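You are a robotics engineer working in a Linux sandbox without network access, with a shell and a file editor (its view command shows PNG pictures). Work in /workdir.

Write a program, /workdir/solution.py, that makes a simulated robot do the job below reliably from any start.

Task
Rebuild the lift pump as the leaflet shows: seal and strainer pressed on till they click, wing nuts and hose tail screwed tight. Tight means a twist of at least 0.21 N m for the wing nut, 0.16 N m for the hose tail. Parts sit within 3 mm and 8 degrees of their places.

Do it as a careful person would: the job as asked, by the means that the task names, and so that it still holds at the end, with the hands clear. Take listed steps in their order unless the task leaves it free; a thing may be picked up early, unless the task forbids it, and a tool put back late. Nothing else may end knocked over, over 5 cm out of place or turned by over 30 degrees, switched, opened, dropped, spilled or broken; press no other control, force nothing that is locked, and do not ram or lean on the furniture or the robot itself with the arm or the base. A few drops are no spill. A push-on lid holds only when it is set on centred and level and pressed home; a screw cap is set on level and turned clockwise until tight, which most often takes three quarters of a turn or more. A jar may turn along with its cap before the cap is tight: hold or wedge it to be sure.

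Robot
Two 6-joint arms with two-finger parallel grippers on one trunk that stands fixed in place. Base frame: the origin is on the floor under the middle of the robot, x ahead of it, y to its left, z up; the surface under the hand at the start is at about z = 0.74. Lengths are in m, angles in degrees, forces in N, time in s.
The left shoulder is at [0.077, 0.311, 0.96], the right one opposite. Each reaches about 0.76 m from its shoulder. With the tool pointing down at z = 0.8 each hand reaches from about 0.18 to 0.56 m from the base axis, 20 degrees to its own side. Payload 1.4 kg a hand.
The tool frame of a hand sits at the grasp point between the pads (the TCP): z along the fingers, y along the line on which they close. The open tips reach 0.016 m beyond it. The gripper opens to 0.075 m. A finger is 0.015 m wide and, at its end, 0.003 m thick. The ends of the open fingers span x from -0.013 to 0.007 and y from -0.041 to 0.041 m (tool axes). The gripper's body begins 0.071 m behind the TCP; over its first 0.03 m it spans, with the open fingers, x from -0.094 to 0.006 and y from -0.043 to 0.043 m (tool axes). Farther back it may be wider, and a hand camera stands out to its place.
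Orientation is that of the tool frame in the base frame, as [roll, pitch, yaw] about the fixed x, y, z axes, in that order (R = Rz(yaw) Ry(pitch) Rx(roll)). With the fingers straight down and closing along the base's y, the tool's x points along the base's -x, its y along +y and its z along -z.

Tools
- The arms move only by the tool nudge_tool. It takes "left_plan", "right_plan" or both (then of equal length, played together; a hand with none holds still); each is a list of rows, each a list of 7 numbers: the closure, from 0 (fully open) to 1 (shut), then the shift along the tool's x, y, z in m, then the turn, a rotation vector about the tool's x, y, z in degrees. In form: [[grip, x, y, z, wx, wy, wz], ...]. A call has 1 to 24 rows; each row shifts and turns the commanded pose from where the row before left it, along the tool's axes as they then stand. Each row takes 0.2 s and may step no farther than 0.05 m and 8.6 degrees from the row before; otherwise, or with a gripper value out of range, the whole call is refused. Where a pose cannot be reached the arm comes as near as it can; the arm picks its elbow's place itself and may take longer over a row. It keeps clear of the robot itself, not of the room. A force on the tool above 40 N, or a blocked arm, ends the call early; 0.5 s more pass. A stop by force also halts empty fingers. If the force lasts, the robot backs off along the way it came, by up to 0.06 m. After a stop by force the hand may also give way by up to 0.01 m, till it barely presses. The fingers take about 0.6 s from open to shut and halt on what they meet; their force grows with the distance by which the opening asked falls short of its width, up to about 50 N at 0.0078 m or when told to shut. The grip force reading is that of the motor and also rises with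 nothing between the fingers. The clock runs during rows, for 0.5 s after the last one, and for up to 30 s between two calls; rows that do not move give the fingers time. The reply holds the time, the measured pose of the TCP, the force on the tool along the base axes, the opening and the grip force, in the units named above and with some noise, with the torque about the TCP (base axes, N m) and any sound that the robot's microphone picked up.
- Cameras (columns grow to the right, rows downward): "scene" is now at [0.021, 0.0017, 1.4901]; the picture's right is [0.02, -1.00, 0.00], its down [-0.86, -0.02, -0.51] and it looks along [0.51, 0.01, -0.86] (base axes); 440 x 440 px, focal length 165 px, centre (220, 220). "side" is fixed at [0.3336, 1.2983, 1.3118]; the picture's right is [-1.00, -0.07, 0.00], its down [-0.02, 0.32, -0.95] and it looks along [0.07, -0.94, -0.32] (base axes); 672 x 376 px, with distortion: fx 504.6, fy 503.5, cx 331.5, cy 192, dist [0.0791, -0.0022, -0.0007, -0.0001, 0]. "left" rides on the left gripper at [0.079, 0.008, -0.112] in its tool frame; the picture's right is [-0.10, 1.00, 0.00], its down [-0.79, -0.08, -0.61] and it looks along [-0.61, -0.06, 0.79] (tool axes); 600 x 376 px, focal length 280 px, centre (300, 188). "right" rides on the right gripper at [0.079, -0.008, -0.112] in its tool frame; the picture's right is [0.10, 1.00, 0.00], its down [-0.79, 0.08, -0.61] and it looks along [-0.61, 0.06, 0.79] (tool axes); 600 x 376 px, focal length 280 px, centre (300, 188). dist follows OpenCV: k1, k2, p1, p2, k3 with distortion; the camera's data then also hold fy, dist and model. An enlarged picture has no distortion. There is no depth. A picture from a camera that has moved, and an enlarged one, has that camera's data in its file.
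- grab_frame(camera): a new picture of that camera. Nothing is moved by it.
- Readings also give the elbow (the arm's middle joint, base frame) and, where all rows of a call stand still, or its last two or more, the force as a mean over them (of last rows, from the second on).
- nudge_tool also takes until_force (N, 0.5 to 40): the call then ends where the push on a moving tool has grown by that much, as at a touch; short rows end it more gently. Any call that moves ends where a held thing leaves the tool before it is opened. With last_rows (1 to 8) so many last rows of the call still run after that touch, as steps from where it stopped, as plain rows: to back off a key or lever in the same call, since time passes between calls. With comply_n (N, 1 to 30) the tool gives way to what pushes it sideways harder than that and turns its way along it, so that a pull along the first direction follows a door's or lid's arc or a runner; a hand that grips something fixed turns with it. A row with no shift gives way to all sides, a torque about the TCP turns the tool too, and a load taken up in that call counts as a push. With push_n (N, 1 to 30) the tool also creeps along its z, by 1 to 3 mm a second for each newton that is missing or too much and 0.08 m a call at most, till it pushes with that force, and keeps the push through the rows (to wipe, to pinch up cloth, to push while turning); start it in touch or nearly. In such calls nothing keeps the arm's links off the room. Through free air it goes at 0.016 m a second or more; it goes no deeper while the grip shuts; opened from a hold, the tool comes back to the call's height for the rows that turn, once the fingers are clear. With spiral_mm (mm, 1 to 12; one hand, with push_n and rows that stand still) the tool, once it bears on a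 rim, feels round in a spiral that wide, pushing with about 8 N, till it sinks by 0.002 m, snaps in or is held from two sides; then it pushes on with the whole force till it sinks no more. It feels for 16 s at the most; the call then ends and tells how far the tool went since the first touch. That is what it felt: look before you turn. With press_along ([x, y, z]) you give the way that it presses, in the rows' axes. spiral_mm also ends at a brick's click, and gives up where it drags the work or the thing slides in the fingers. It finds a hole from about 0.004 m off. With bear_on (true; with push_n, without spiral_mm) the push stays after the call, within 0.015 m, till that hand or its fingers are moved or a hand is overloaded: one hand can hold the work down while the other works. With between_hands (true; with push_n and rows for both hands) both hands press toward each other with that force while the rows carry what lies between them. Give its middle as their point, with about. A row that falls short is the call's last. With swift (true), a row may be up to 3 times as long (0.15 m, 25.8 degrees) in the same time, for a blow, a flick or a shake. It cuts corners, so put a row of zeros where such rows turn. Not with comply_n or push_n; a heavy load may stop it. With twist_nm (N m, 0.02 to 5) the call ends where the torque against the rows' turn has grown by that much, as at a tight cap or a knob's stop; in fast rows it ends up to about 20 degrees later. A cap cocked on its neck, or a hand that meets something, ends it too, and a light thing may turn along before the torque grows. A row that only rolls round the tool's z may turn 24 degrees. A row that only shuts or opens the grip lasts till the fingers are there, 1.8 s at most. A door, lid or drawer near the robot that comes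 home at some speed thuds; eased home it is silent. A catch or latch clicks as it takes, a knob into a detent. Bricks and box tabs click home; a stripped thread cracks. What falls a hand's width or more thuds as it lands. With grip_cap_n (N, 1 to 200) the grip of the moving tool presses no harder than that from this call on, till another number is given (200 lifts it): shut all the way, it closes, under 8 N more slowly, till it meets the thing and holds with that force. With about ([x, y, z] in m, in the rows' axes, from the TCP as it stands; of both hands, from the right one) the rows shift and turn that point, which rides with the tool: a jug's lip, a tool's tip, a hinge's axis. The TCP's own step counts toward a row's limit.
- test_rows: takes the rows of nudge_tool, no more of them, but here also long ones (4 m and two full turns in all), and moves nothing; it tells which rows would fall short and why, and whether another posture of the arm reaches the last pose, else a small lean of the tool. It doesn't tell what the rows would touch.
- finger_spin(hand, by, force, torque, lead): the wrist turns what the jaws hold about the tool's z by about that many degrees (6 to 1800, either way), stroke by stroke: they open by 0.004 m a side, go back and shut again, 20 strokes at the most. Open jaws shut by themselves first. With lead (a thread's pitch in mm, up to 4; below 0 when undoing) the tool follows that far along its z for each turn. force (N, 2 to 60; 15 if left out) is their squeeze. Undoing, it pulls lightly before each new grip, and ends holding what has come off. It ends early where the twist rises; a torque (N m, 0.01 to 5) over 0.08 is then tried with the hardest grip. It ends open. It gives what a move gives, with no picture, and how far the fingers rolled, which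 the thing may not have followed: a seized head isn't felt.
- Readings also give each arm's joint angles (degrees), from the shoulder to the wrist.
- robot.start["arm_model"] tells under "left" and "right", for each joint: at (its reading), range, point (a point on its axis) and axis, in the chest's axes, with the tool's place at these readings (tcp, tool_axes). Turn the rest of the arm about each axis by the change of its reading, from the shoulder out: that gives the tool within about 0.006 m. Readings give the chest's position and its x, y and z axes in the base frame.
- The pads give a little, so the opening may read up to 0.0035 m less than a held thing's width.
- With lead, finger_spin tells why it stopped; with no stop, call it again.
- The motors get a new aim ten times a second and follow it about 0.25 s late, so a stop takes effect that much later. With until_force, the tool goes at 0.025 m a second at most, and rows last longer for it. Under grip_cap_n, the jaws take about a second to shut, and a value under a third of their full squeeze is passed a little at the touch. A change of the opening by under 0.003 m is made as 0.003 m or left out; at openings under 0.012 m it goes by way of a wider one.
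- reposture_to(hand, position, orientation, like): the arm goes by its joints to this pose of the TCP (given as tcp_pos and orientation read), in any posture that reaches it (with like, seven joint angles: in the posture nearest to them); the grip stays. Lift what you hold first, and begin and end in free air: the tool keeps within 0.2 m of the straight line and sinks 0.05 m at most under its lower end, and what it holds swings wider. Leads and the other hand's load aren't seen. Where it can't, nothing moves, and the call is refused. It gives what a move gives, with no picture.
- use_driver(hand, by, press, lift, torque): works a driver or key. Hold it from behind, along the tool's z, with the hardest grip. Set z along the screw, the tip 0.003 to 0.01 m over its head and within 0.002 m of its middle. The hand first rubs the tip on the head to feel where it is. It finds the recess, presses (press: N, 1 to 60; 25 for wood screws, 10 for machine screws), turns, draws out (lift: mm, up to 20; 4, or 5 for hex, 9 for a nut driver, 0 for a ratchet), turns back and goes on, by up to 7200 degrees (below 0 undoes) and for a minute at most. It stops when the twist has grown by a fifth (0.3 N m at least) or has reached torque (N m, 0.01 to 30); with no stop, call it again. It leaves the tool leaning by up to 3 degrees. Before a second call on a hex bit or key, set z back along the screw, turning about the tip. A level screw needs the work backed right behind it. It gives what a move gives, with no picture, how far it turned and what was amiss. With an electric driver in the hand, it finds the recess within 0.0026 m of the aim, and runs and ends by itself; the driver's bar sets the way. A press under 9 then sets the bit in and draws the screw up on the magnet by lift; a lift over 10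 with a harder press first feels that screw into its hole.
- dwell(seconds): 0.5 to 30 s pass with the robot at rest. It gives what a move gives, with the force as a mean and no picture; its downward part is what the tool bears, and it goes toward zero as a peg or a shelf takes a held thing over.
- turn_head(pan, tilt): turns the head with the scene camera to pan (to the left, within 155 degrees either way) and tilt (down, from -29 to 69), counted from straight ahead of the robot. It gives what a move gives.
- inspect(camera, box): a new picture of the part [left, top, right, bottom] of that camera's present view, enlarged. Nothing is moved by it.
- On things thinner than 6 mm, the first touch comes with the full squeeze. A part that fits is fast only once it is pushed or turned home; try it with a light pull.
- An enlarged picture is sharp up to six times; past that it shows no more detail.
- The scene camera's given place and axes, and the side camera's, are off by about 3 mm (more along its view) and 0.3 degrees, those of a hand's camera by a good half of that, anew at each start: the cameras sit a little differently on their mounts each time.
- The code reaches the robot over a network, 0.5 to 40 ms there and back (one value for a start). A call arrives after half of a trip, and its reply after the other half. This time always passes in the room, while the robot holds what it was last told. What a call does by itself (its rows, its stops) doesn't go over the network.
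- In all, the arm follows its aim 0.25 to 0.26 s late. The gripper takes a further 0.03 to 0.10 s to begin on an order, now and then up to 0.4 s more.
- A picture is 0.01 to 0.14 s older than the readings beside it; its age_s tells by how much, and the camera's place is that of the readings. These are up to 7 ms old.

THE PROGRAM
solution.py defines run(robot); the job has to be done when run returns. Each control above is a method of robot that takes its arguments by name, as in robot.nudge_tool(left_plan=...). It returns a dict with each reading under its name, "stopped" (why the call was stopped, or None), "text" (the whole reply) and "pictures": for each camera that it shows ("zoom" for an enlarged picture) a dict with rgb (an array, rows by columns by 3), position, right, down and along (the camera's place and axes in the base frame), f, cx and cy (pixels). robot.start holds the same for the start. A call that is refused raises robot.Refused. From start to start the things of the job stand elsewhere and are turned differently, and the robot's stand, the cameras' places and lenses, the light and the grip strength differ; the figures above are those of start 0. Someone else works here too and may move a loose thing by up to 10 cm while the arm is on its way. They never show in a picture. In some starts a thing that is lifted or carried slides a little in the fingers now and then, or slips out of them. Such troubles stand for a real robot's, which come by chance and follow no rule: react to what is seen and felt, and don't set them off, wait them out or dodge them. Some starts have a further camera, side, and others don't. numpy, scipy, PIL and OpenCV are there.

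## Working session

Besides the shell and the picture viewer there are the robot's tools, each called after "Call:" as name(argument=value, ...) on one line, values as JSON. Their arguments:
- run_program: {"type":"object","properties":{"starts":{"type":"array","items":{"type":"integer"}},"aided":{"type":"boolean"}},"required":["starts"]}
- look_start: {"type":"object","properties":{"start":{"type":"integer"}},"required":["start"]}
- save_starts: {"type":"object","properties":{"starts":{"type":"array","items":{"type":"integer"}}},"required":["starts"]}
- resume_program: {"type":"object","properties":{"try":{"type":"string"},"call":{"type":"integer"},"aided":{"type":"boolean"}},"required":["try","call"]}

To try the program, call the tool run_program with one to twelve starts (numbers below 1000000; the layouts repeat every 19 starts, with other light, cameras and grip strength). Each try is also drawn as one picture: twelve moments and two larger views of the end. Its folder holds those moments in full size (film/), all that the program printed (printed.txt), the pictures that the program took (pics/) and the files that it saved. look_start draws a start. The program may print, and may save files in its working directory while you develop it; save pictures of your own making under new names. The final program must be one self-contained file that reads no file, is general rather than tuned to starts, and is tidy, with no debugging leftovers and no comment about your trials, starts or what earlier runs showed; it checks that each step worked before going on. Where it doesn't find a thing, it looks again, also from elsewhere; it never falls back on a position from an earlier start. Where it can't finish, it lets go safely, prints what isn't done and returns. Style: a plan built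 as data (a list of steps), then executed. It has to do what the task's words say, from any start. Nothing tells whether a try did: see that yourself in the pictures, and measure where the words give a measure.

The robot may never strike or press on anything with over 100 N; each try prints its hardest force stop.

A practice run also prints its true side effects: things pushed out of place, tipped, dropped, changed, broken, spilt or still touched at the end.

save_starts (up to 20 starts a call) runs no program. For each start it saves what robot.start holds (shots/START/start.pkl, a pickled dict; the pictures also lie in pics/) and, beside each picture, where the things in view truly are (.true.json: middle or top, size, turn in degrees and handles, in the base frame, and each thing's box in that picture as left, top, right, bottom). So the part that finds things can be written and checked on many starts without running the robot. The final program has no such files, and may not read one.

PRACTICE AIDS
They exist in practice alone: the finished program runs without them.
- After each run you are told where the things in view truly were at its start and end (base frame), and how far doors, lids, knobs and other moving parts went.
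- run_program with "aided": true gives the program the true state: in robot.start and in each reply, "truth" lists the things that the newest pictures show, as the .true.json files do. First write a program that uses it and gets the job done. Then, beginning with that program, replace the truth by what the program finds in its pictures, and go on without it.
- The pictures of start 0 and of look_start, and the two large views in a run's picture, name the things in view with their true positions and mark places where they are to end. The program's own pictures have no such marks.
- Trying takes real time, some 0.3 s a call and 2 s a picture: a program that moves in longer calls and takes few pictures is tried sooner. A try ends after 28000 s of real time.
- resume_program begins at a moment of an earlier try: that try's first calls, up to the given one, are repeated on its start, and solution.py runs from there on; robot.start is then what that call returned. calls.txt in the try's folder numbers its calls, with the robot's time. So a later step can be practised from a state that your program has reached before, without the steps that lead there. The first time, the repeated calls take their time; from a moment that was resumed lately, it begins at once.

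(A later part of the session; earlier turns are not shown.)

```bash
cd /workdir; cat dev/arm.py dev/models.py
```

```text
# ---------------------------------------------------------------- one arm, calibrated by its own camera

FULL_OPENING, HARD = 75.0, 200.0
FRICTION = np.array([0.15, 0.33, 0.25, 0.2, 0.22, 0.22])
STIFFNESS = np.array([70, 70, 70, 14, 10, 10.0])
ELBOW_KNEES = np.array([66, 56, 46])
# What parts the true pose from the reading: joint offsets, sag under weight, backlash, the stand, the
# camera's mount, a rest that holds only near the present posture, and a drift as the elbow stretches.
ERROR_MEAN = np.r_[[0] * 6, 0, 0.02, 0, 0.3, 0.6, 0, -0.15, -0.04, -0.01, -0.03, -0.06, -0.06, [0] * 27]
ERROR_SPREAD = np.r_[1, 1, 1, 3.5, 2, 2, 0, 0.06, 0.1, 0.3, 0.6, 0.8, [0.04] * 6, 14, 7, 5, 0.7, 1, 0.7,
                     [1.6] * 3, [0.2] * 3, [0.45] * 3, [0.08] * 3, [0.25, 0.15, 0.06] * 3]
MOUNT, REST = slice(24, 30), slice(30, 36)


class Trouble(Exception):
    """A step that went otherwise than planned."""


class Stopped(Trouble):
    """A move that ended early."""


class Arm:
    """Poses given to it and told by it are the true ones of the fingers, in the bench's frame."""

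    def __init__(self, robot, hand):
        self.robot, self.hand = robot, hand
        self.chain = Chain(robot.start, hand)
        self.view = robot.start['pictures'][hand]
        self.lens = inv(read_pose(robot.start, hand)) @ camera_pose(self.view)
        self.error, self.cov = ERROR_MEAN.copy(), np.diag(ERROR_SPREAD ** 2)
        self.q = self.aim = self.chain.inverse(read_pose(robot.start, hand))
        self.way, self.trim = np.zeros(6), np.zeros(6)
        self.closure, self.cap, self.adrift = 0.0, HARD, False
        self.wood, self.held, self.heard = None, None, ''
        self.note(robot.start)

    def tool(self, q=None, error=None):
        q, error = self.q if q is None else q, self.error if error is None else error
        offset, sag, slack, stand, _, rest = error[:36].reshape(6, 6)
        T = self.chain.forward(q + offset + sag * self.chain.load(q + offset) + slack * self.way)
        T = moved(self.chain.base, stand) @ inv(self.chain.base) @ T @ moved(np.eye(4), rest)
        return shifted(T, np.maximum(ELBOW_KNEES - q[2], 0) @ error[36:].reshape(3, 3))

    def mount(self, error=None):
        return moved(np.eye(4), (self.error if error is None else error)[MOUNT]) @ self.lens

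    def camera(self, error=None):
        return self.tool(None, error) @ self.mount(error)

    def rough_joints(self, T, rounds=1):
        """Joint readings for one tool pose or an array of them, but for sag and backlash."""
        offset, _, _, stand, _, rest = self.error[:36].reshape(6, 6)
        level = self.chain.base @ inv(moved(self.chain.base, stand))
        T, drift = T @ inv(moved(np.eye(4), rest)), np.zeros(np.shape(T))
        for _ in range(rounds + 1):
            q = self.chain.inverse(level @ (T - drift)) - offset
            drift[..., :3, 3] = np.maximum(ELBOW_KNEES - q[..., 2:3], 0) @ self.error[36:].reshape(3, 3)
            if not drift.any():
                break
        return q

    def joints(self, T, way=None):
        offset, sag, slack = self.error[:18].reshape(3, 6)
        q = self.rough_joints(T, 6)
        if np.isnan(q).any():
            raise Trouble('a pose is out of reach')
        return q - sag * self.chain.load(q + offset) - slack * (self.way if way is None else way)

    def note(self, reply):
        """Take in the readings of a reply."""
        q = self.chain.inverse(read_pose(reply, self.hand))
        if np.isnan(q).any():
            q = np.array(reply[self.hand + '_joint angles'])[JOINTS]
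        decay = np.ones(len(self.error))
        decay[REST] = np.exp(-norm(q - self.q) / 25)
        self.error = self.error * decay
        self.cov = self.cov * np.outer(decay, decay) + np.diag((1 - decay ** 2) * ERROR_SPREAD ** 2)
        self.q, self.opening = q, reply[self.hand + '_opening'] * 1000
        self.twist = reply[self.hand + '_wrist_torque'][2]
        self.heard += str(reply.get('heard') or '')
        return reply

    def rows(self, path, pace):
        """Rows that lead the motors' aim through path: joint angles, or a number for a new opening."""
        rows, limit = [], np.array([49.5, 8.55]) * pace
        for goal in path:
            if np.isscalar(goal):
                self.closure, goal = float(np.clip(1 - goal / FULL_OPENING, 0, 1)), self.aim
            for count in range(1, 200):
                poses = [self.chain.forward(q) for q in np.linspace(self.aim, goal, count + 1)]
                steps = np.array([gap(np.eye(4), inv(a) @ b) for a, b in zip(poses, poses[1:])]).round(5)
                if (norm(steps.reshape(-1, 2, 3)) < limit).all() and np.abs(goal - self.aim).max() < 14 * pace * count:
                    break
            rows += [[self.closure, *(step[:3] / 1000).tolist(), *step[3:].tolist()] for step in steps]
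            self.way, self.aim = np.clip(self.way + (goal - self.aim) / FRICTION, -1, 1), goal
        return rows

    def run(self, path, pace=1.0, squeeze=None, **options):
        """Aim the motors along path at a pace of up to 3; squeeze sets the grip's limit in N."""
        rows = self.rows(path, pace)
        if pace > 1:
            options['swift'] = True
        if squeeze not in (None, self.cap):
            options['grip_cap_n'] = self.cap = squeeze
        for first in range(0, len(rows), 24):
            reply = self.note(self.robot.nudge_tool(**{self.hand + '_plan': rows[first:first + 24]}, **options))
            if reply['stopped'] or 'short' in reply['text']:
                miss = norm(gap(self.tool(), self.tool(self.aim)).reshape(2, 3)).max()
                self.aim, self.adrift = self.q, True
                if reply['stopped'] or miss > 6:
                    raise Stopped(reply['stopped'] or 'the arm fell short')
                return

    def regain(self):
        """In free air: make the motors' aim known again after a call that ended early."""
        if self.adrift:
            T, self.adrift = self.chain.forward(self.aim), False
            self.note(self.robot.reposture_to(
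                hand=self.hand, position=(T[:3, 3] / 1000).tolist(),
                orientation=Rotation.from_matrix(T[:3, :3]).as_euler('xyz', degrees=True).tolist()))

    def ahead(self, path):
        """The aims that bring the joints through path, ahead of it by what friction takes."""
        way, q, aims = self.way, self.q, []
        for goal in path:
            if not np.isscalar(goal):
                way, q = np.clip(way + (goal - q) / FRICTION, -1, 1), goal
                goal = goal + FRICTION * way
            aims.append(goal)
        return aims

    def follow(self, path, pace=1.0):
        """Bring the joints through path and come to rest gently."""
        last = path[-1] - [self.q, *path][-2]
        size = np.abs(last).max()
        brakes = [path[-1] - last * short / size for short in (1.3, 0.4) if size > 1.5 * short]
        self.run(self.ahead([*path[:-1], *brakes, path[-1]]), pace)

    def glide(self, T, step=25.0):
        """Go to T in a straight line."""
        start = self.tool()
        d = gap(start, T)
        count = int(max(norm(d[:3]) / step, norm(d[3:]) / 8)) + 1
        self.follow([self.joints(moved(start, d * i / count)) for i in range(1, count + 1)])

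    def settle(self, T, within=0.7, tries=3):
        """Come down on T, each joint from one side, again and again till the tool is within so many mm."""
        drop = self.joints(T) - self.joints(shifted(T, 8 * EZ))
        way = np.where(np.abs(drop) > 0.1, np.sign(drop), 1)
        run_up = way * np.maximum(np.abs(drop), (0.6, 0.9, 0.9, 0.9, 0.9, 0.9))
        for _ in range(tries):
            goal = self.joints(T, way)
            aim = goal + (FRICTION + self.trim) * way
            self.run([aim - run_up * share - 2 * FRICTION * way * (share == 1) for share in (1, 1, 0.6, 0.3, 0)])
            self.trim = np.clip(self.trim + 0.4 * (goal - self.q) * way, -0.3, 0.4)
            if norm(gap(self.tool(), T)[:3] * (1, 1, 0.5)) < within:
                break

    def lead(self, force):
        """How far the aim must lead the joints for the tool to exert a force."""
        here = self.chain.forward(self.q)
        J = np.array([gap(here, self.chain.forward(self.q + d))[:3] / 0.01 for d in 0.01 * np.eye(6)])
        return np.degrees(J @ np.degrees(force) / 1000 / STIFFNESS)

    def wringing(self):
        """The clockwise torque about the vertical that the hand surely exerts: by its last joint's lag and by the reading."""
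        lag = np.radians((self.aim - self.q)[5] - 1) * STIFFNESS[5]
        return min(lag / -self.tool()[2, 2], self.twist + 0.08)

    def lower(self, depth):
        """Move the motors' aim straight down, gently."""
        T = self.tool()
        lag, count = self.aim - self.joints(T), int(abs(depth) / 3) + 2
        self.run([lag + self.joints(shifted(T, -depth * EZ * i / count)) for i in range(1, count + 1)])

    def relax(self):
        """Stop pushing and twisting."""
        self.run([self.q], 0.5)

    def grip(self, opening, squeeze=HARD):
        self.run([opening], squeeze=squeeze)

    def let_go(self, opening):
        self.relax()
        self.grip(opening)
        self.regain()

    def look(self, point=None, radius=0.0):
        """A picture by the hand's camera, enlarged to a ball round point if one is given."""
        here = Picture(self.view, self.camera())
        half = 0 if point is None else np.clip(radius * here.f / max(here.local(point)[2], 60), 31, 188)
        if point is None or half == 188:
            shot = self.robot.grab_frame(camera=self.hand)['pictures'][self.hand]
        else:
            half = half * here.size / here.size[1]
            middle = np.clip(here.project(point), half, here.size - half)
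            box = np.round(np.r_[middle - half, middle + half]).astype(int).tolist()
            shot = self.robot.inspect(camera=self.hand, box=box)['pictures']['zoom']
        q = self.chain.inverse(camera_pose(shot) @ inv(self.lens))
        self.q = self.q if np.isnan(q).any() else q
        return Picture(shot, self.camera(), self.wood)

    def learn(self, pictures, shape, T, place, others=(), least=0.4):
        """Correct the arm's errors by pictures of a shape known to be at T; place(error) is the camera's pose."""
        at = place(self.error)
        pictures = [picture.but(at=at) for picture in pictures]

        def seeming(error):
            return gap(T, at @ inv(place(error)) @ T)

        H = np.array([seeming(self.error + d) / 0.01 for d in 0.01 * np.eye(len(self.error))]).T
        widest = min(pictures, key=lambda picture: picture.f)
        surprise = np.zeros(len(self.error))
        surprise[REST] = 5, 5, 5, 0.5, 0.5, 0.5
        for cov, needed in ((self.cov, least), (self.cov + np.diag(surprise ** 2), least + 0.1)):
            S = H @ cov @ H.T + spread(0.02, 0.005)
            doubt = np.sqrt(np.trace(S[:3, :3])) * widest.f / norm(T[:3, 3] - at[:3, 3])
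            guess = T
            if doubt > 3:
                rolls = (0,) if doubt < 20 else (-6, -4, -2, 0, 2, 4, 6)
                guesses = [moved(T, np.r_[0, 0, 0, at[:3, 2] * a]) for a in rolls]
                found = search(widest.shrunk(3), shape, guesses, min(doubt, 27), others)
                guess = fit([widest], shape, found[0][1], T, S, others, (8, 5, 3)).T if found else T
            result = fit(pictures, shape, guess, T, S, others, (8, 5, 3, 3))
            d, weight = gap(T, result.T), np.linalg.inv(S)
            if result.share > needed and d @ weight @ d < 50:
                gain = cov @ H.T @ weight
                for _ in range(3):
                    self.error = self.error + gain @ (d - seeming(self.error))
                self.cov = cov - gain @ (S - np.linalg.inv(result.info + weight)) @ gain.T
                return True
        return False


# ---------------------------------------------------------------- the kit and the hand

TABLE_TOP, BOARD_TOP = 740.0, 754.0
STUDS = (-90, 30, 150)
STUD_CIRCLE, STUD_TOP = 44.0, 85.7
OUTLET = (0.0, 62.0)

BOARD = Shape(
    box((-125, 125), (-290, 290), (TABLE_TOP - BOARD_TOP, 0)),
    *[tube(0, 2.3, -1, 5.4, (-75, y)) for y in (-110, -172, -234)],
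    tube(7.2, 11.3, -1, 8.7, (-75, 245)), tube(0, 9.3, -1, 3.5, (50, 255)), tube(0, 19.8, -1, 3.5, (50, -150)))

PUMP = Shape(
    box((-46.2, 46.2), (-54.7, 54.7), (0, 6.8)),
    *[box(xs, (-64.4, 64.4), (0, 6.3)) for xs in ((-54.4, -46.3), (46.3, 54.4))],
    *[box((-54.4, 54.4), ys, (0, 6.3)) for ys in ((-64.4, -56.4), (56.4, 64.4))],
    Lathe([(0, 6), (36, 6), (36, 48.2), (33.9, 50.3), (0, 50.3)]),
    Lathe([(0, 49), (28.9, 49), (28.9, 66), (22, 66), (22, 56.4), (0, 56.4)]),
    Lathe([(0, 55), (3.95, 55), (3.95, 79), (0, 79)], rings=()),
    tube(0, 13, 50.4, 73.8, OUTLET), tube(8.25, 9.9, 73, 84.1, OUTLET), box((-7.9, 7.9), (25, 52), (50.4, 64)),
    *[solid for a in STUDS for solid in (
        tube(0, 7.9, 50.4, 66, polar(STUD_CIRCLE, a)), box((25, STUD_CIRCLE), (-6.9, 6.9), (50.4, 66), a),
        Lathe([(0, 65), (2.9, 65), (2.9, STUD_TOP - 0.9), (2, STUD_TOP), (0, STUD_TOP)], polar(STUD_CIRCLE, a), (3,)))])

KIT = Shape(*PUMP.solids, *BOARD.solids)
POSTS = Shape(tube(0, 9, -1, 7, (-75, 115)), tube(0, 14, -1, 7, (-75, 180)),
              box((3, 67), (155, 161), (-1, 8)), box((3, 67), (189, 195), (-1, 8)))
STAND = Shape(box((-120, 164), (-455, 455), (800, 860)))
LEAFLET = Shape(Convex([(x, y, z) for x, z in ((0, 0), (193, 0), (96.5, 265)) for y in (-210, 210)]))


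def ears(width, height):
    return [solid for a in STUDS for solid in (tube(3.6, 8, 0, height, polar(STUD_CIRCLE, a)),
                                               box((26, 39), (-width / 2, width / 2), (0, height), a))]


def vanes():
    solids = []
    for turn in range(0, 360, 60):
        line = [polar(r, a + turn) for r, a in ((7, 38), (13.5, 43.8), (19.7, 56.4))]
        for p, q in zip(line, line[1:]):
            side = np.cross(unit(q - p), EZ) * 0.76
            solids.append(Convex([end + s * side + z * EZ for end in (p, q) for s in (-1, 1) for z in (1, 9.3)]))
    return solids


PAD_SPOTS = [(-3.5, 10), (-2, 7), (-1, 5), (1, 5), (0, 3.5), (0, 2.5), (3, 5), (3, 3), (-3, 3.5)]


class Part:
    """A kind of loose part, upright on its origin.

    colour: its tint, how far that varies, and the range of its lightness.
    period: the turn about z after which it is the same (15 stands for round).
    pinches: the ways to hold it, as (a frame between the pads with y across them, width, how far it bears off their middle).
    rests: the ways in which it can lie, as (tilt about x, roll about z, the lean from which it falls back).
    """

    def __init__(self, name, solids, colour, period, pinches, rests):
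        self.name, self.shape, self.period, self.pinches, self.rests = name, Shape(*solids), period, pinches, rests
        self.tint, self.tint_spread, self.shades = np.array(colour)
        self.points = np.vstack([solid.edges(1e4 * EX, 2.0)[0] for solid in solids])
        self.middle = np.array([0, 0, self.points[:, 2].max() / 2])
        self.radius = norm(self.points - self.middle).max()
        self.spins = np.array([spin(a) for a in range(0, 360, period)])
        self.ups = np.array([self.spins[:, :3, :3] @ (rot(EX * tilt) @ rot(EZ * roll))[2] for tilt, roll, _ in rests])
        tilts = range(-30, 61, 10) if len(rests) == 1 else range(-170, 181, 10)
        self.grasps = [Grasp(self, at @ tool_pose((0, 0, 0), 0, tilt), width, *spot, skew)
                       for at, width, skew in pinches for tilt in tilts for spot in PAD_SPOTS]

    def standing(self, R):
        """Its pose when turned by R, with its lowest point at z = 0 and its middle over the origin."""
        x, y, _ = R @ self.middle
        return pose((-x, -y, -(self.points @ R[2]).min()), R)

    def leans(self, up):
        """The angles between these directions of its own and the upward one of each of its rests."""
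        return np.degrees(np.arccos(np.clip(np.einsum('...i,rsi->...rs', up, self.ups).max(-1), -1, 1)))

    def settled(self, T):
        """Where it ends when let go at T, in touch with level ground."""
        ups = self.ups.reshape(-1, 3) @ T[:3, :3].T
        R = rot_onto(ups[ups[:, 2].argmax()], EZ) @ T[:3, :3]
        return shifted(self.standing(R), [*apply(T, self.middle)[:2], apply(T, self.points)[:, 2].min()])

    def upset(self, up):
        """What it costs to let it go with these directions of its own upward: least if it ends safely upright."""
        tilts, _, safe = np.array(self.rests).T
        return (tilts / 5 + 4 * (self.leans(up) / safe) ** 2).min(-1)

    def pinched(self, T, opening):
        """The pose nearest to T, in the tool's frame, in which one of its pinches fills the opening; or None."""
        frames = [T @ turn @ at for at, width, _ in self.pinches if -4 < opening - width < 1 for turn in self.spins]
        if frames:
            frame = max(frames, key=lambda frame: abs(frame[1, 1]))
            turn = rotvec(rot_onto(frame[:3, 1] * np.sign(frame[1, 1]), EY))
            return shifted(turned(T, frame[:3, 3], turn), -frame[1, 3] * EY)


class Grasp:
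    """The tool's pose in a part's frame when the pinch lies on the pads at x, so deep behind their tips."""

    def __init__(self, part, pinch, width, x, depth, skew=0):
        self.part, self.width = part, width
        self.T, self.spot = pinch @ pose((-x, 0, depth - 16)), np.array([x, 0, 16 - depth])
        self.margin = min(depth, 6.5 - x, 0.7 * (x + 4 + depth)) - skew

    def fits(self):
        balls = hand_balls(self.width + 2)
        return (self.part.shape.distance(apply(self.T, balls[:, :3])) - balls[:, 3]).min() > 0.5


def across(width, height, yaws=(0,), at=(0, 0), skew=0):
    return [(pose((at[0], at[1], height)) @ spin(yaw), width, skew) for yaw in yaws]


WING = [(5.2, 2.7), (12.6, 6.4), (14.4, 12.6), (13.4, 18.9), (8.7, 19), (4.8, 8)]
BARBS = [(7, 13), (7, 18.5), (8, 18.5), (7, 24.2), (8, 24.2), (7, 29.8), (8, 29.8), (7, 35.5)]
BLACK, GREY = ((-0.14, 0.3), (0.055, 0.06), (-4, -0.7)), ((-0.14, 0.3), (0.055, 0.06), (-1.3, 4))
RED, GREEN = ((0.63, 0.06), (0.12, 0.08), (-4, 4)), ((-0.76, -0.22), (0.14, 0.1), (-4, 4))
YELLOW, BRASS = ((0.02, -0.75), (0.07, 0.25), (-4, 4)), ((0.15, -0.7), (0.1, 0.22), (-4, 4))

SEAL = Part('seal', [Lathe([(4.25, 0), (10, 0), (10, 2.65), (10, 4.74), (10, 7.5), (5, 7.5), (4.25, 6.75)])],
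            BLACK, 15, across(20, 5.5), [(0, 0, 40), (90, 0, 8)])
IMPELLER = Part('impeller', [tube(4.22, 20, 0, 2.25), tube(4.22, 8, 1, 15), box((-4, 4), (-4.9, -2.87), (1, 14.999)), *vanes()],
                GREY, 360, across(16, 13.5, range(0, 360, 15)), [(0, 0, 30)])
GASKET = Part('gasket', [tube(22, 29, 0, 3.5), *ears(10, 3.5)],
              RED, 120, across(16, 3, (-110, -90, -70, 70, 90, 110), (0, -STUD_CIRCLE)), [(0, 0, 15)])
COVER = Part('cover', [Lathe([(9.9, 0), (29, 0), (29, 6.5), (26.8, 6.5), (26.8, 9.6), (13.9, 9.6), (13.9, 23.5), (9.9, 23.5)]),
                       *ears(12, 6.5)],
             GREY, 120, across(27.8, 18, range(0, 120, 15)), [(0, 0, 15)])
NUT = Part('wing nut', [tube(3.3, 7, 0, 8.5), *[Convex([(s * x, y, z) for x, z in WING for y in (-2.2, 2.2)]) for s in (-1, 1)]],
           GREY, 180, across(14, 6) + across(28.8, 12.6, [90]) + across(28.8, 12.6, [73, 107], skew=2),
           [(0, 0, 20), (90, 0, 10), (90, -17, 10), (90, 17, 10), (117, 0, 10), (180, 0, 8)])
STRAINER = Part('strainer', [Lathe([(0, 12.5), (14.4, 12.5), (14.4, 1), (15.2, 0), (17, 0), (17, 19.5), (14.5, 22), (0, 22)])],
                YELLOW, 15, across(34, 11), [(0, 0, 30), (90, 0, 12), (180, 0, 30)])
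POPPET = Part('poppet', [Lathe([(0, 0), (6, 0), (7, 1), (7, 14.7), (4, 17.8), (4, 37), (3, 38), (0, 38)])],
              GREEN, 15, across(8, 31), [(0, 0, 6), (90, 0, 25)])
TAIL = Part('hose tail', [Lathe([(4.7, 10), (10.5, 10), (10.5, 0), (14.7, 0), (14.7, 8), (14.7, 13), *BARBS, (4.7, 35.5)],
                                rings=(0, 2, 3, 4, 5, 13, 14))],
            BRASS, 15, across(29.4, 8) + across(16, 27), [(0, 0, 25), (107, 0, 20), (180, 0, 10)])
PARTS = (COVER, GASKET, IMPELLER, STRAINER, TAIL, POPPET, SEAL, NUT)
LOOKALIKES = {STRAINER: TAIL, TAIL: STRAINER}

FINGER = [(16, -4, 2.7), (-13, -32, 7.4), (-48, -94, 22), (-62, -94, 26)]


def hand_shape(opening):
    """What the hand hides from its own camera."""
    solids = [box((-94, 8), (-70, 70), (-110, -60), drawn=False)]
    for side in (-1, 1):
        cuts = [[(x, side * (opening / 2 + y), z) for x in (back, 6.5) for y in (-0.3, thick + 0.5)] for z, back, thick in FINGER]
        solids += [Convex(a + b, drawn=False) for a, b in zip(cuts, cuts[1:])]
    return Shape(*solids)


def open_fingers():
    """The edges that the hand's camera sees of the wide open fingers."""
    outer = [(6.4, 39.7, 13.7), (6.4, 44.5, -12.8), (6.4, 59.3, -48)]
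    inner = [(6.4, 37, 13.7), (-6.5, 37, 13.7), (-40.5, 38.4, -27)]
    return Shape(*[Wire(np.array(outer[::-1] + inner) * (1, side, 1)) for side in (-1, 1)])


HAND_CORNERS = np.array([(5, 0, 16), (-3, 0, 16), (-32, 0, -13), (-94, 0, -48), (98, 0, -114), (92, 0, -108)])


@functools.lru_cache(None)
def hand_balls(opening):
    """Balls (x, y, z, radius) in the tool frame that stand for the hand when clearances are reckoned."""
    zs, backs, thicks = np.array(FINGER[::-1]).T
    balls = [(86, y, -120, 12) for y in (-8, 8)] + [(x, 0, -116, 10) for x in (10, 35, 60)]
    balls += [(x, y, -82, 20) for x in (-80, -45, -10) for y in (-45, -15, 15, 45)]
    balls += [(-50, 0, -120, 36), (-44, 0, -185, 70)]
    for z in (16, 14.5, 12, 8, 4, 0, -5, -11, -18, -26, -35, -45, -58):
        back, thick, step = np.interp(z, zs, backs), np.interp(z, zs, thicks), 3 + (16 - z) / 7
        for x in np.linspace(back + (z == 16), 6.5 - 1.5 * (z == 16), int((6.5 - back) / step) + 2):
            balls += [(x, side * (opening / 2 + y), z, (step - 3) / 3) for side in (-1, 1) for y in (0, thick)]
    return np.array(balls)
```

```bash
cd /workdir; cat dev/plan.py
```

```text
# ---------------------------------------------------------------- the bench, and ways to move things on it

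HOVER = 45.0
DETOUR = 12.0


class Thing:
    """A part at a pose: on the bench, or (with its grasp) in the frame of the tool that holds it."""

    def __init__(self, part, T, grasp=None):
        self.part, self.T, self.grasp = part, T, grasp

    @property
    def middle(self):
        return apply(self.T, self.part.middle)

    @property
    def crown(self):
        """Some points just over it."""
        P = apply(self.T, self.part.points)
        return P[P[:, 2] > P[:, 2].min() + 2][::len(P) // 25 + 1] + 2 * EZ


class Bench:
    """Where the kit, the leaflet, the parts and the clutter are."""

    CELL = 5
    MAP = grid(range(130, 801, CELL), range(-480, 481, CELL), [TABLE_TOP])[:, :, 0]
    FIXED = [(solid, solid.edges(1e4 * EX, 50.0)[0][:, 2].max()) for solid in BOARD.solids + POSTS.solids + PUMP.solids[:5]]

    def __init__(self, board):
        self.board, self.leaflet, self.loose, self.built, self.mishaps = board, None, [], [], []
        self.table_tint = np.zeros(2)
        self.table, self.open_ground = np.ones(self.MAP.shape[:2]), np.full(self.MAP.shape[:2], 999.0)

    def map_table(self, picture):
        """Find the table's front edge, and the clutter: whatever large thing hides the table, kit and leaflet apart."""
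        P = self.MAP.reshape(-1, 3)
        tint = picture.tint(picture.sample(picture.project(self.MAP)))
        kit = picture.hidden(P - EZ, [(KIT, self.board), (LEAFLET, self.leaflet)]).reshape(tint.shape[:2])
        beside = ndimage.distance_transform_edt(~kit) * self.CELL
        self.table_tint = np.median(tint[(beside > 15) & (beside < 50)], 0)
        clear = (beside < 12) | (norm(tint - self.table_tint) < 0.13)
        table = np.maximum.accumulate(ndimage.binary_opening(clear, iterations=2), axis=0)
        covered = ndimage.binary_closing(np.pad(table & ~clear, 3, 'edge'))[3:-3, 3:-3]
        core = ndimage.distance_transform_edt(covered) * self.CELL > 42
        if core.any():
            away, nearest = ndimage.distance_transform_edt(~core, return_indices=True)
            alike = norm(tint - ndimage.median_filter(tint, (9, 9, 1))[tuple(nearest)]) < 0.2
            clutter = ndimage.binary_dilation(covered & (away * self.CELL < 47), iterations=8, mask=covered & alike)
            self.open_ground = (ndimage.distance_transform_edt(~clutter) - ndimage.distance_transform_edt(clutter)) * self.CELL
        unseen = picture.hidden(P, [(STAND, np.eye(4))]).reshape(table.shape).any(1).sum() + 4
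        table[:unseen] = table[unseen]
        self.table = ndimage.median_filter(table.astype(float), (1, 21))

    def look_up(self, chart, P, **options):
        return ndimage.map_coordinates(chart, (P - self.MAP[0, 0])[:, :2].T / self.CELL, order=1, **options)

    def on_table(self, P):
        return self.look_up(self.table, P) > 0.5

    def from_clutter(self, P):
        """How far the places under the points P are from the foot of the clutter."""
        return self.look_up(self.open_ground, P, mode='nearest')

    def scenery(self):
        """The shapes, with their poses, that stand in the way of a view, the pump apart."""
        return [(STAND, np.eye(4)), (LEAFLET, self.leaflet)] + [(thing.part.shape, thing.T) for thing in self.built]

    def unseen(self, P, eye):
        """Which of the points P cannot be seen from eye."""
        return np.any([shape.hides(P, eye, at) for shape, at in [(KIT, self.board), *self.scenery()]], 0)

    def move_board(self, board):
        for thing in self.built:
            thing.T = board @ inv(self.board) @ thing.T
        self.board = board

    def ground(self, P):
        """Height of the table, the board or what is fixed on it, under the points P."""
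        P = apply(inv(self.board), np.atleast_2d(P))
        height = np.full(len(P), TABLE_TOP)
        for solid, top in self.FIXED:
            P[:, 2] = top - 0.1
            height = np.where(solid.distance(P) < 0, np.maximum(height, BOARD_TOP + top), height)
        return height

    def gaps(self, P, r=0.0, things=()):
        """The gaps between balls of radius r at P and the table, the kit or the things."""
        gaps = P[:, 2] - TABLE_TOP
        low = P[:, 2] - r < BOARD_TOP + 35
        shapes = [(BOARD, self.board, low), (POSTS, self.board, low),
                  (PUMP, self.board, norm(P - apply(self.board, 40 * EZ)) - r < 115)]
        shapes += [(thing.part.shape, thing.T, norm(P - thing.middle) - r < thing.part.radius + 25) for thing in things]
        for shape, at, near in shapes:
            if near.any():
                gaps[near] = np.minimum(gaps[near], shape.distance(apply(inv(at), P[near])))
        return gaps - r

    def clearance(self, arm, balls, T, but=None):
        """The least gap between balls on the arm's tool at T and anything else; clutter is taken to rise like a steep heap.

        The robot shuns its own stand by the joints' readings, so that gap is also reckoned by them.
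        """
        P, r = apply(T, balls[:, :3]), balls[:, 3]
        stand = (STAND.distance(P) - r).min()
        if stand < 30 and np.isfinite(q := arm.rough_joints(T)).all():
            stand = min(stand, (STAND.distance(apply(arm.chain.forward(q), balls[:, :3])) - r).min() - 4)
        clutter = 0.55 * (P[:, 2] - TABLE_TOP) + 0.84 * self.from_clutter(P)
        shunned = np.minimum(clutter, LEAFLET.distance(apply(inv(self.leaflet), P))) - r - 5
        return min(stand, shunned.min(), self.gaps(P, r, [thing for thing in self.loose + self.built if thing is not but]).min())

    def route(self, arm, goal, balls):
        """Joint angles from where the arm is to goal: lifted at the shoulder, and kept off the stand, as far as is needed."""
        ends = [(T[:3, 3], self.clearance(arm, balls, T)) for T in (arm.tool(), arm.tool(goal))]

        def exits(q):
            out = arm.rough_joints(shifted(arm.tool(q), (30, 0, 15)))
            return [q, out] if arm.tool(q)[0, 3] < 290 and arm.chain.leeway(out) > 0 else [q]

        def spare(path):
            """The least gap along the path, counted from the one wanted; and the least gap itself."""
            poses = [arm.tool(q) for a, b in zip([arm.q, *path], path) for q in np.linspace(a, b, int(norm(b - a) / 5) + 2)[1:]]
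            gaps = np.array([self.clearance(arm, balls, T) for T in poses])
            wanted = [min(22, *[room + 0.25 * norm(T[:3, 3] - end) for end, room in ends]) for T in poses]
            return (gaps - wanted).min(), gaps.min()

        tried = []
        for lift, first, last in itertools.product(np.outer((0, 3, 6, 10, 15, 21, 28), np.eye(6)[1]), exits(arm.q), exits(goal)):
            corners = [arm.q, first, first - lift, last - lift, last, goal]
            path = [b for a, b in zip(corners, corners[1:]) if (a != b).any()] or [goal]
            tried.append((spare(path), path))
            if tried[-1][0][0] > -2:
                return path
        (_, least), path = max(tried, key=lambda way: sum(way[0]))
        if least < min(0, *[room for _, room in ends]) - 8:
            raise Trouble('no free way for the arm')
        return path

    def effort(self, arm, T):
        """How awkward tool poses are for the arm, or like ones that went wrong; infinite where out of reach."""
        q = arm.rough_joints(T)
        leeway = np.minimum(arm.chain.leeway(q), arm.chain.leeway(arm.rough_joints(pose(HOVER * EZ) @ T)))
        tilt = tool_tilt(T)
        cost = (((tilt - 15) / 22) ** 2 + (T[..., 2, 1] / 0.15) ** 2 + (np.maximum(0, 20 - leeway) / 8) ** 2
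                + (q[..., 5] / 70) ** 2 + ((q[..., 4] - 90) / 40) ** 2)
        for bad in self.mishaps:
            cost = cost + 4 * np.exp(-(norm(T[..., :3, 3] - bad[:3, 3]) / 60) ** 2 - (turn_between(T, bad) / 25) ** 2)
        return np.where((leeway > 4) & (np.abs(T[..., 2, 1]) < 0.6) & (tilt > -45) & (tilt < 80), cost, np.inf)

    def free_places(self, radius):
        """Flat spots where a thing of that radius can be set down."""
        P = grid(range(250, 521, 25), range(-225, 226, 25), [0]).reshape(-1, 3)
        rings = P[:, None] + [polar(r, a) for r in (0.5 * radius, radius + 8) for a in range(0, 360, 30)]
        heights = self.ground(rings.reshape(-1, 3)).reshape(len(P), -1)
        P[:, 2] = heights[:, 0]
        free = (np.ptp(heights, axis=1) < 1) & self.on_table(P - (radius + 50) * EX) & (self.from_clutter(P) > radius + 60)
        free &= LEAFLET.distance(apply(inv(self.leaflet), P)) > radius + 70
        for thing in [*self.loose, Thing(COVER, self.board)]:
            free &= norm((P - thing.middle)[:, :2]) > radius + thing.part.radius + 25
        return P[free]


def tool_tilt(T):
    return np.degrees(np.arctan2(-T[..., 2, 0], -T[..., 2, 2]))


def turn_between(T, other):
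    return np.degrees(np.arccos(np.clip(((T[..., :3, :3] * other[:3, :3]).sum((-1, -2)) - 1) / 2, -1, 1)))


def plainly_blocked(T):
    """For an array of tool poses: whether the hand is in the table, or its body in the robot's stand."""
    blocked = (T[..., 2, :3] @ HAND_CORNERS.T).min(-1) + T[..., 2, 3] < TABLE_TOP - 1
    for *centre, r in hand_balls(0)[hand_balls(0)[:, 3] >= 10]:
        blocked |= STAND.distance((T @ [*centre, 1]).reshape(-1, 4)[:, :3]).reshape(blocked.shape) < r - 1
    return blocked


def cheapest(costs, count=400):
    """Indices of the finite costs, from the lowest up."""
    order = np.argsort(costs, axis=None)[:count]
    return [np.unravel_index(k, costs.shape) for k in order if np.isfinite(costs.flat[k])]


def release_opening(grasp):
    return grasp.width + 7


ROUND = np.array([spin(a) for a in range(0, 360, 15)])
SET_DOWN_TILTS = np.arange(-35, 66, 5)
Move = collections.namedtuple('Move', 'arm grasp start opening direct cost')


def set_down_costs(part, G):
    """For each of the tool poses G in the part's frame: what it costs to set the part down at each tool tilt."""
    ups = np.array([tool_pose((0, 0, 0), 0, tilt)[2, :3] for tilt in SET_DOWN_TILTS])
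    up = np.einsum('gij,tj->gti', G[:, :3, :3], ups)
    room = (up * G[:, None, :3, 3]).sum(-1) + (ups @ HAND_CORNERS.T).min(-1) - (up @ part.points[::3].T).min(-1)
    return np.where(room > -1, part.upset(up) + 0.5 * np.maximum(0, 3 - room) ** 2, np.inf)


def grasp_table(part, grasps):
    """The grasps, their poses, and for each what it costs to set the part down and take it anew."""
    G = np.array([grasp.T for grasp in grasps])
    return grasps, G, DETOUR + (set_down_costs(part, G) + ((SET_DOWN_TILTS - 15) / 22) ** 2).min(1)


@functools.lru_cache(None)
def exact_grasps(part):
    return grasp_table(part, [grasp for grasp in part.grasps if grasp.fits()])


def rough_grasps(thing):
    """Pinches from any side, good enough to carry a thing out of a tight spot."""
    grasps = []
    for yaw in range(0, 360, 12):
        side = polar(1, yaw + 90)
        extent = (apply(thing.T, thing.part.points) - thing.middle) @ side
        centre, width = thing.middle + side * (extent.max() + extent.min()) / 2, min(round(np.ptp(extent)), 59)
        grasps += [Grasp(thing.part, inv(thing.T) @ tool_pose(centre, yaw, tilt), width, *spot)
                   for tilt in (-30, -20, -10, -5, 0, 10, 20, 35, 50) for spot in PAD_SPOTS[2:]]
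    return grasp_table(thing.part, grasps)


def choose(bench, arms, goal, screwed, thing, near=None, rough=False, tries=4000):
    """The easiest Move, if any: take thing so that it fits on goal, and turns there if screwed, or to set it down better."""
    part = thing.part
    grasps, G, detour = rough_grasps(thing) if rough else exact_grasps(part)
    starts = thing.T @ part.spins[:1 if rough else None, None] @ G
    ends = goal @ (ROUND if screwed else part.spins)[:, None] @ G
    take = np.array([bench.effort(arm, starts) for arm in arms]) + [(8 - grasp.margin) ** 2 / 9 for grasp in grasps]
    take[:, plainly_blocked(starts)] = np.inf
    if near is not None:
        take += turn_between(starts, near) / 20
    put = np.array([bench.effort(arm, ends) for arm in arms]) + (np.inf if rough else 0)
    if screwed:
        put[:, np.abs(tool_tilt(ends) - 28) > 25] = np.inf
        narrow, wide = (ndimage.maximum_filter1d(put, count, axis=1, mode='wrap') for count in (5, 7))
        put = (put + np.minimum(wide, narrow + 8)) / 2
    openings, crown = {}, thing.crown

    def cramp(arm, T, opening):
        room = bench.clearance(arm, hand_balls(opening), T, thing)
        return np.inf if room < -1 else 1.5 * max(0, 2.5 - room) ** 2

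    def weigh(costs, key, T, width, spares):
        """Once for each pose, choose the fingers' opening and add what lack of room or of sight costs; whether nothing was added."""
        if key in openings:
            return True
        arm = arms[key[1]]
        least = cost = cramp(arm, T, width + 2)
        for spare in spares if np.isfinite(least) else ():
            wide = max(least, cramp(arm, T, width + spare)) + (spares[0] - spare) ** 2 / 20
            if key not in openings or wide < cost:
                openings[key], cost = width + spare, wide
            if cost == least:
                break
        if costs is take and np.isfinite(cost):
            cost += 6 * bench.unseen(crown, (shifted(T, HOVER * EZ) @ arm.lens)[:3, 3]).mean()
        costs[key[1:]] += cost
        return not cost

    for _ in range(tries):
        total = take + np.minimum(put.min(1), detour)[:, None]
        a, s, g = np.unravel_index(total.argmin(), total.shape)
        grasp, e = grasps[g], put[a, :, g].argmin()
        direct = put[a, e, g] < detour[g]
        if not np.isfinite(total[a, s, g]):
            return None
        if (weigh(take, ('take', a, s, g), shifted(starts[s, g], 2 * EZ), grasp.width, (16, 10, 6))
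                and (not direct or weigh(put, ('put', a, e, g), ends[e, g], grasp.width, (7,)))):
            return Move(arms[a], grasp, starts[s, g], openings['take', a, s, g], direct, total[a, s, g])


def next_move(*situation, **options):
    """What choose() gives, or a rough Move where that is much easier."""
    move = choose(*situation, **options)
    if move is None or move.cost > 40:
        rough = choose(*situation, rough=True, **options)
        if rough and (move is None or rough.cost + 5 < move.cost):
            return rough
    return move


def set_down_pose(bench, arm, outlook):
    """A tool pose at which what the arm holds can be let go on a free spot, so that the next Move, outlook(thing), is easy."""
    held, places = arm.held, bench.free_places(arm.held.part.radius)
    ahead = bearing(np.array([380, 0, 0]) - arm.chain.base[:3, 3])
    remote = norm((places[:, :2] - (370, 0)) / (80, 150))[:, None] ** 2
    best, best_pose = np.inf, None
    for yaw in range(-120, 121, 30):
        turns = [tool_pose((0, 0, 0), ahead + yaw, tilt) @ held.T for tilt in SET_DOWN_TILTS]
        T = np.array([held.part.standing(turn[:3, :3]) @ inv(held.T) for turn in turns])
        T = np.array([pose(place) @ T for place in places]).reshape(-1, *T.shape)
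        costs = bench.effort(arm, T) + set_down_costs(held.part, inv(held.T)[None])[0] + remote
        for k in cheapest(costs, 150):
            if costs[k] > best:
                break
            if (bench.clearance(arm, hand_balls(held.grasp.width + 16), T[k]) > -1
                    and bench.clearance(arm, hand_balls(FULL_OPENING), shifted(T[k], 20 * EZ)) > 12):
                move = outlook(Thing(held.part, held.part.settled(T[k] @ held.T)))
                total = costs[k] + (move.cost if move else 99)
                if total < best:
                    best, best_pose = total, T[k]
                break
    if best_pose is None:
        raise Trouble('there is no place to set the %s down' % held.part.name)
    return best_pose


def free_turn(bench, arm, seat, hold, opening):
    """The widest range of yaws, (low, high), through which the tool can go at seat @ spin(yaw) @ hold."""
    yaws = np.arange(-180, 180, 5) + bearing(seat[:3, 3] - arm.chain.base[:3, 3]) - bearing(np.cross((seat @ hold)[:3, 1], EZ))
    T = seat @ np.array([spin(yaw) for yaw in yaws]) @ hold
    free = np.minimum(arm.chain.leeway(arm.rough_joints(T)), arm.chain.leeway(arm.rough_joints(pose(30 * EZ) @ T))) > 4
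    for k in np.flatnonzero(free):
        free[k] = bench.clearance(arm, hand_balls(opening), T[k]) > 0.5
    runs, count = ndimage.label(free)
    if not count:
        return 0.0, 0.0
    yaws = yaws[runs == 1 + np.bincount(runs)[1:].argmax()]
    return yaws[0], yaws[-1]
```

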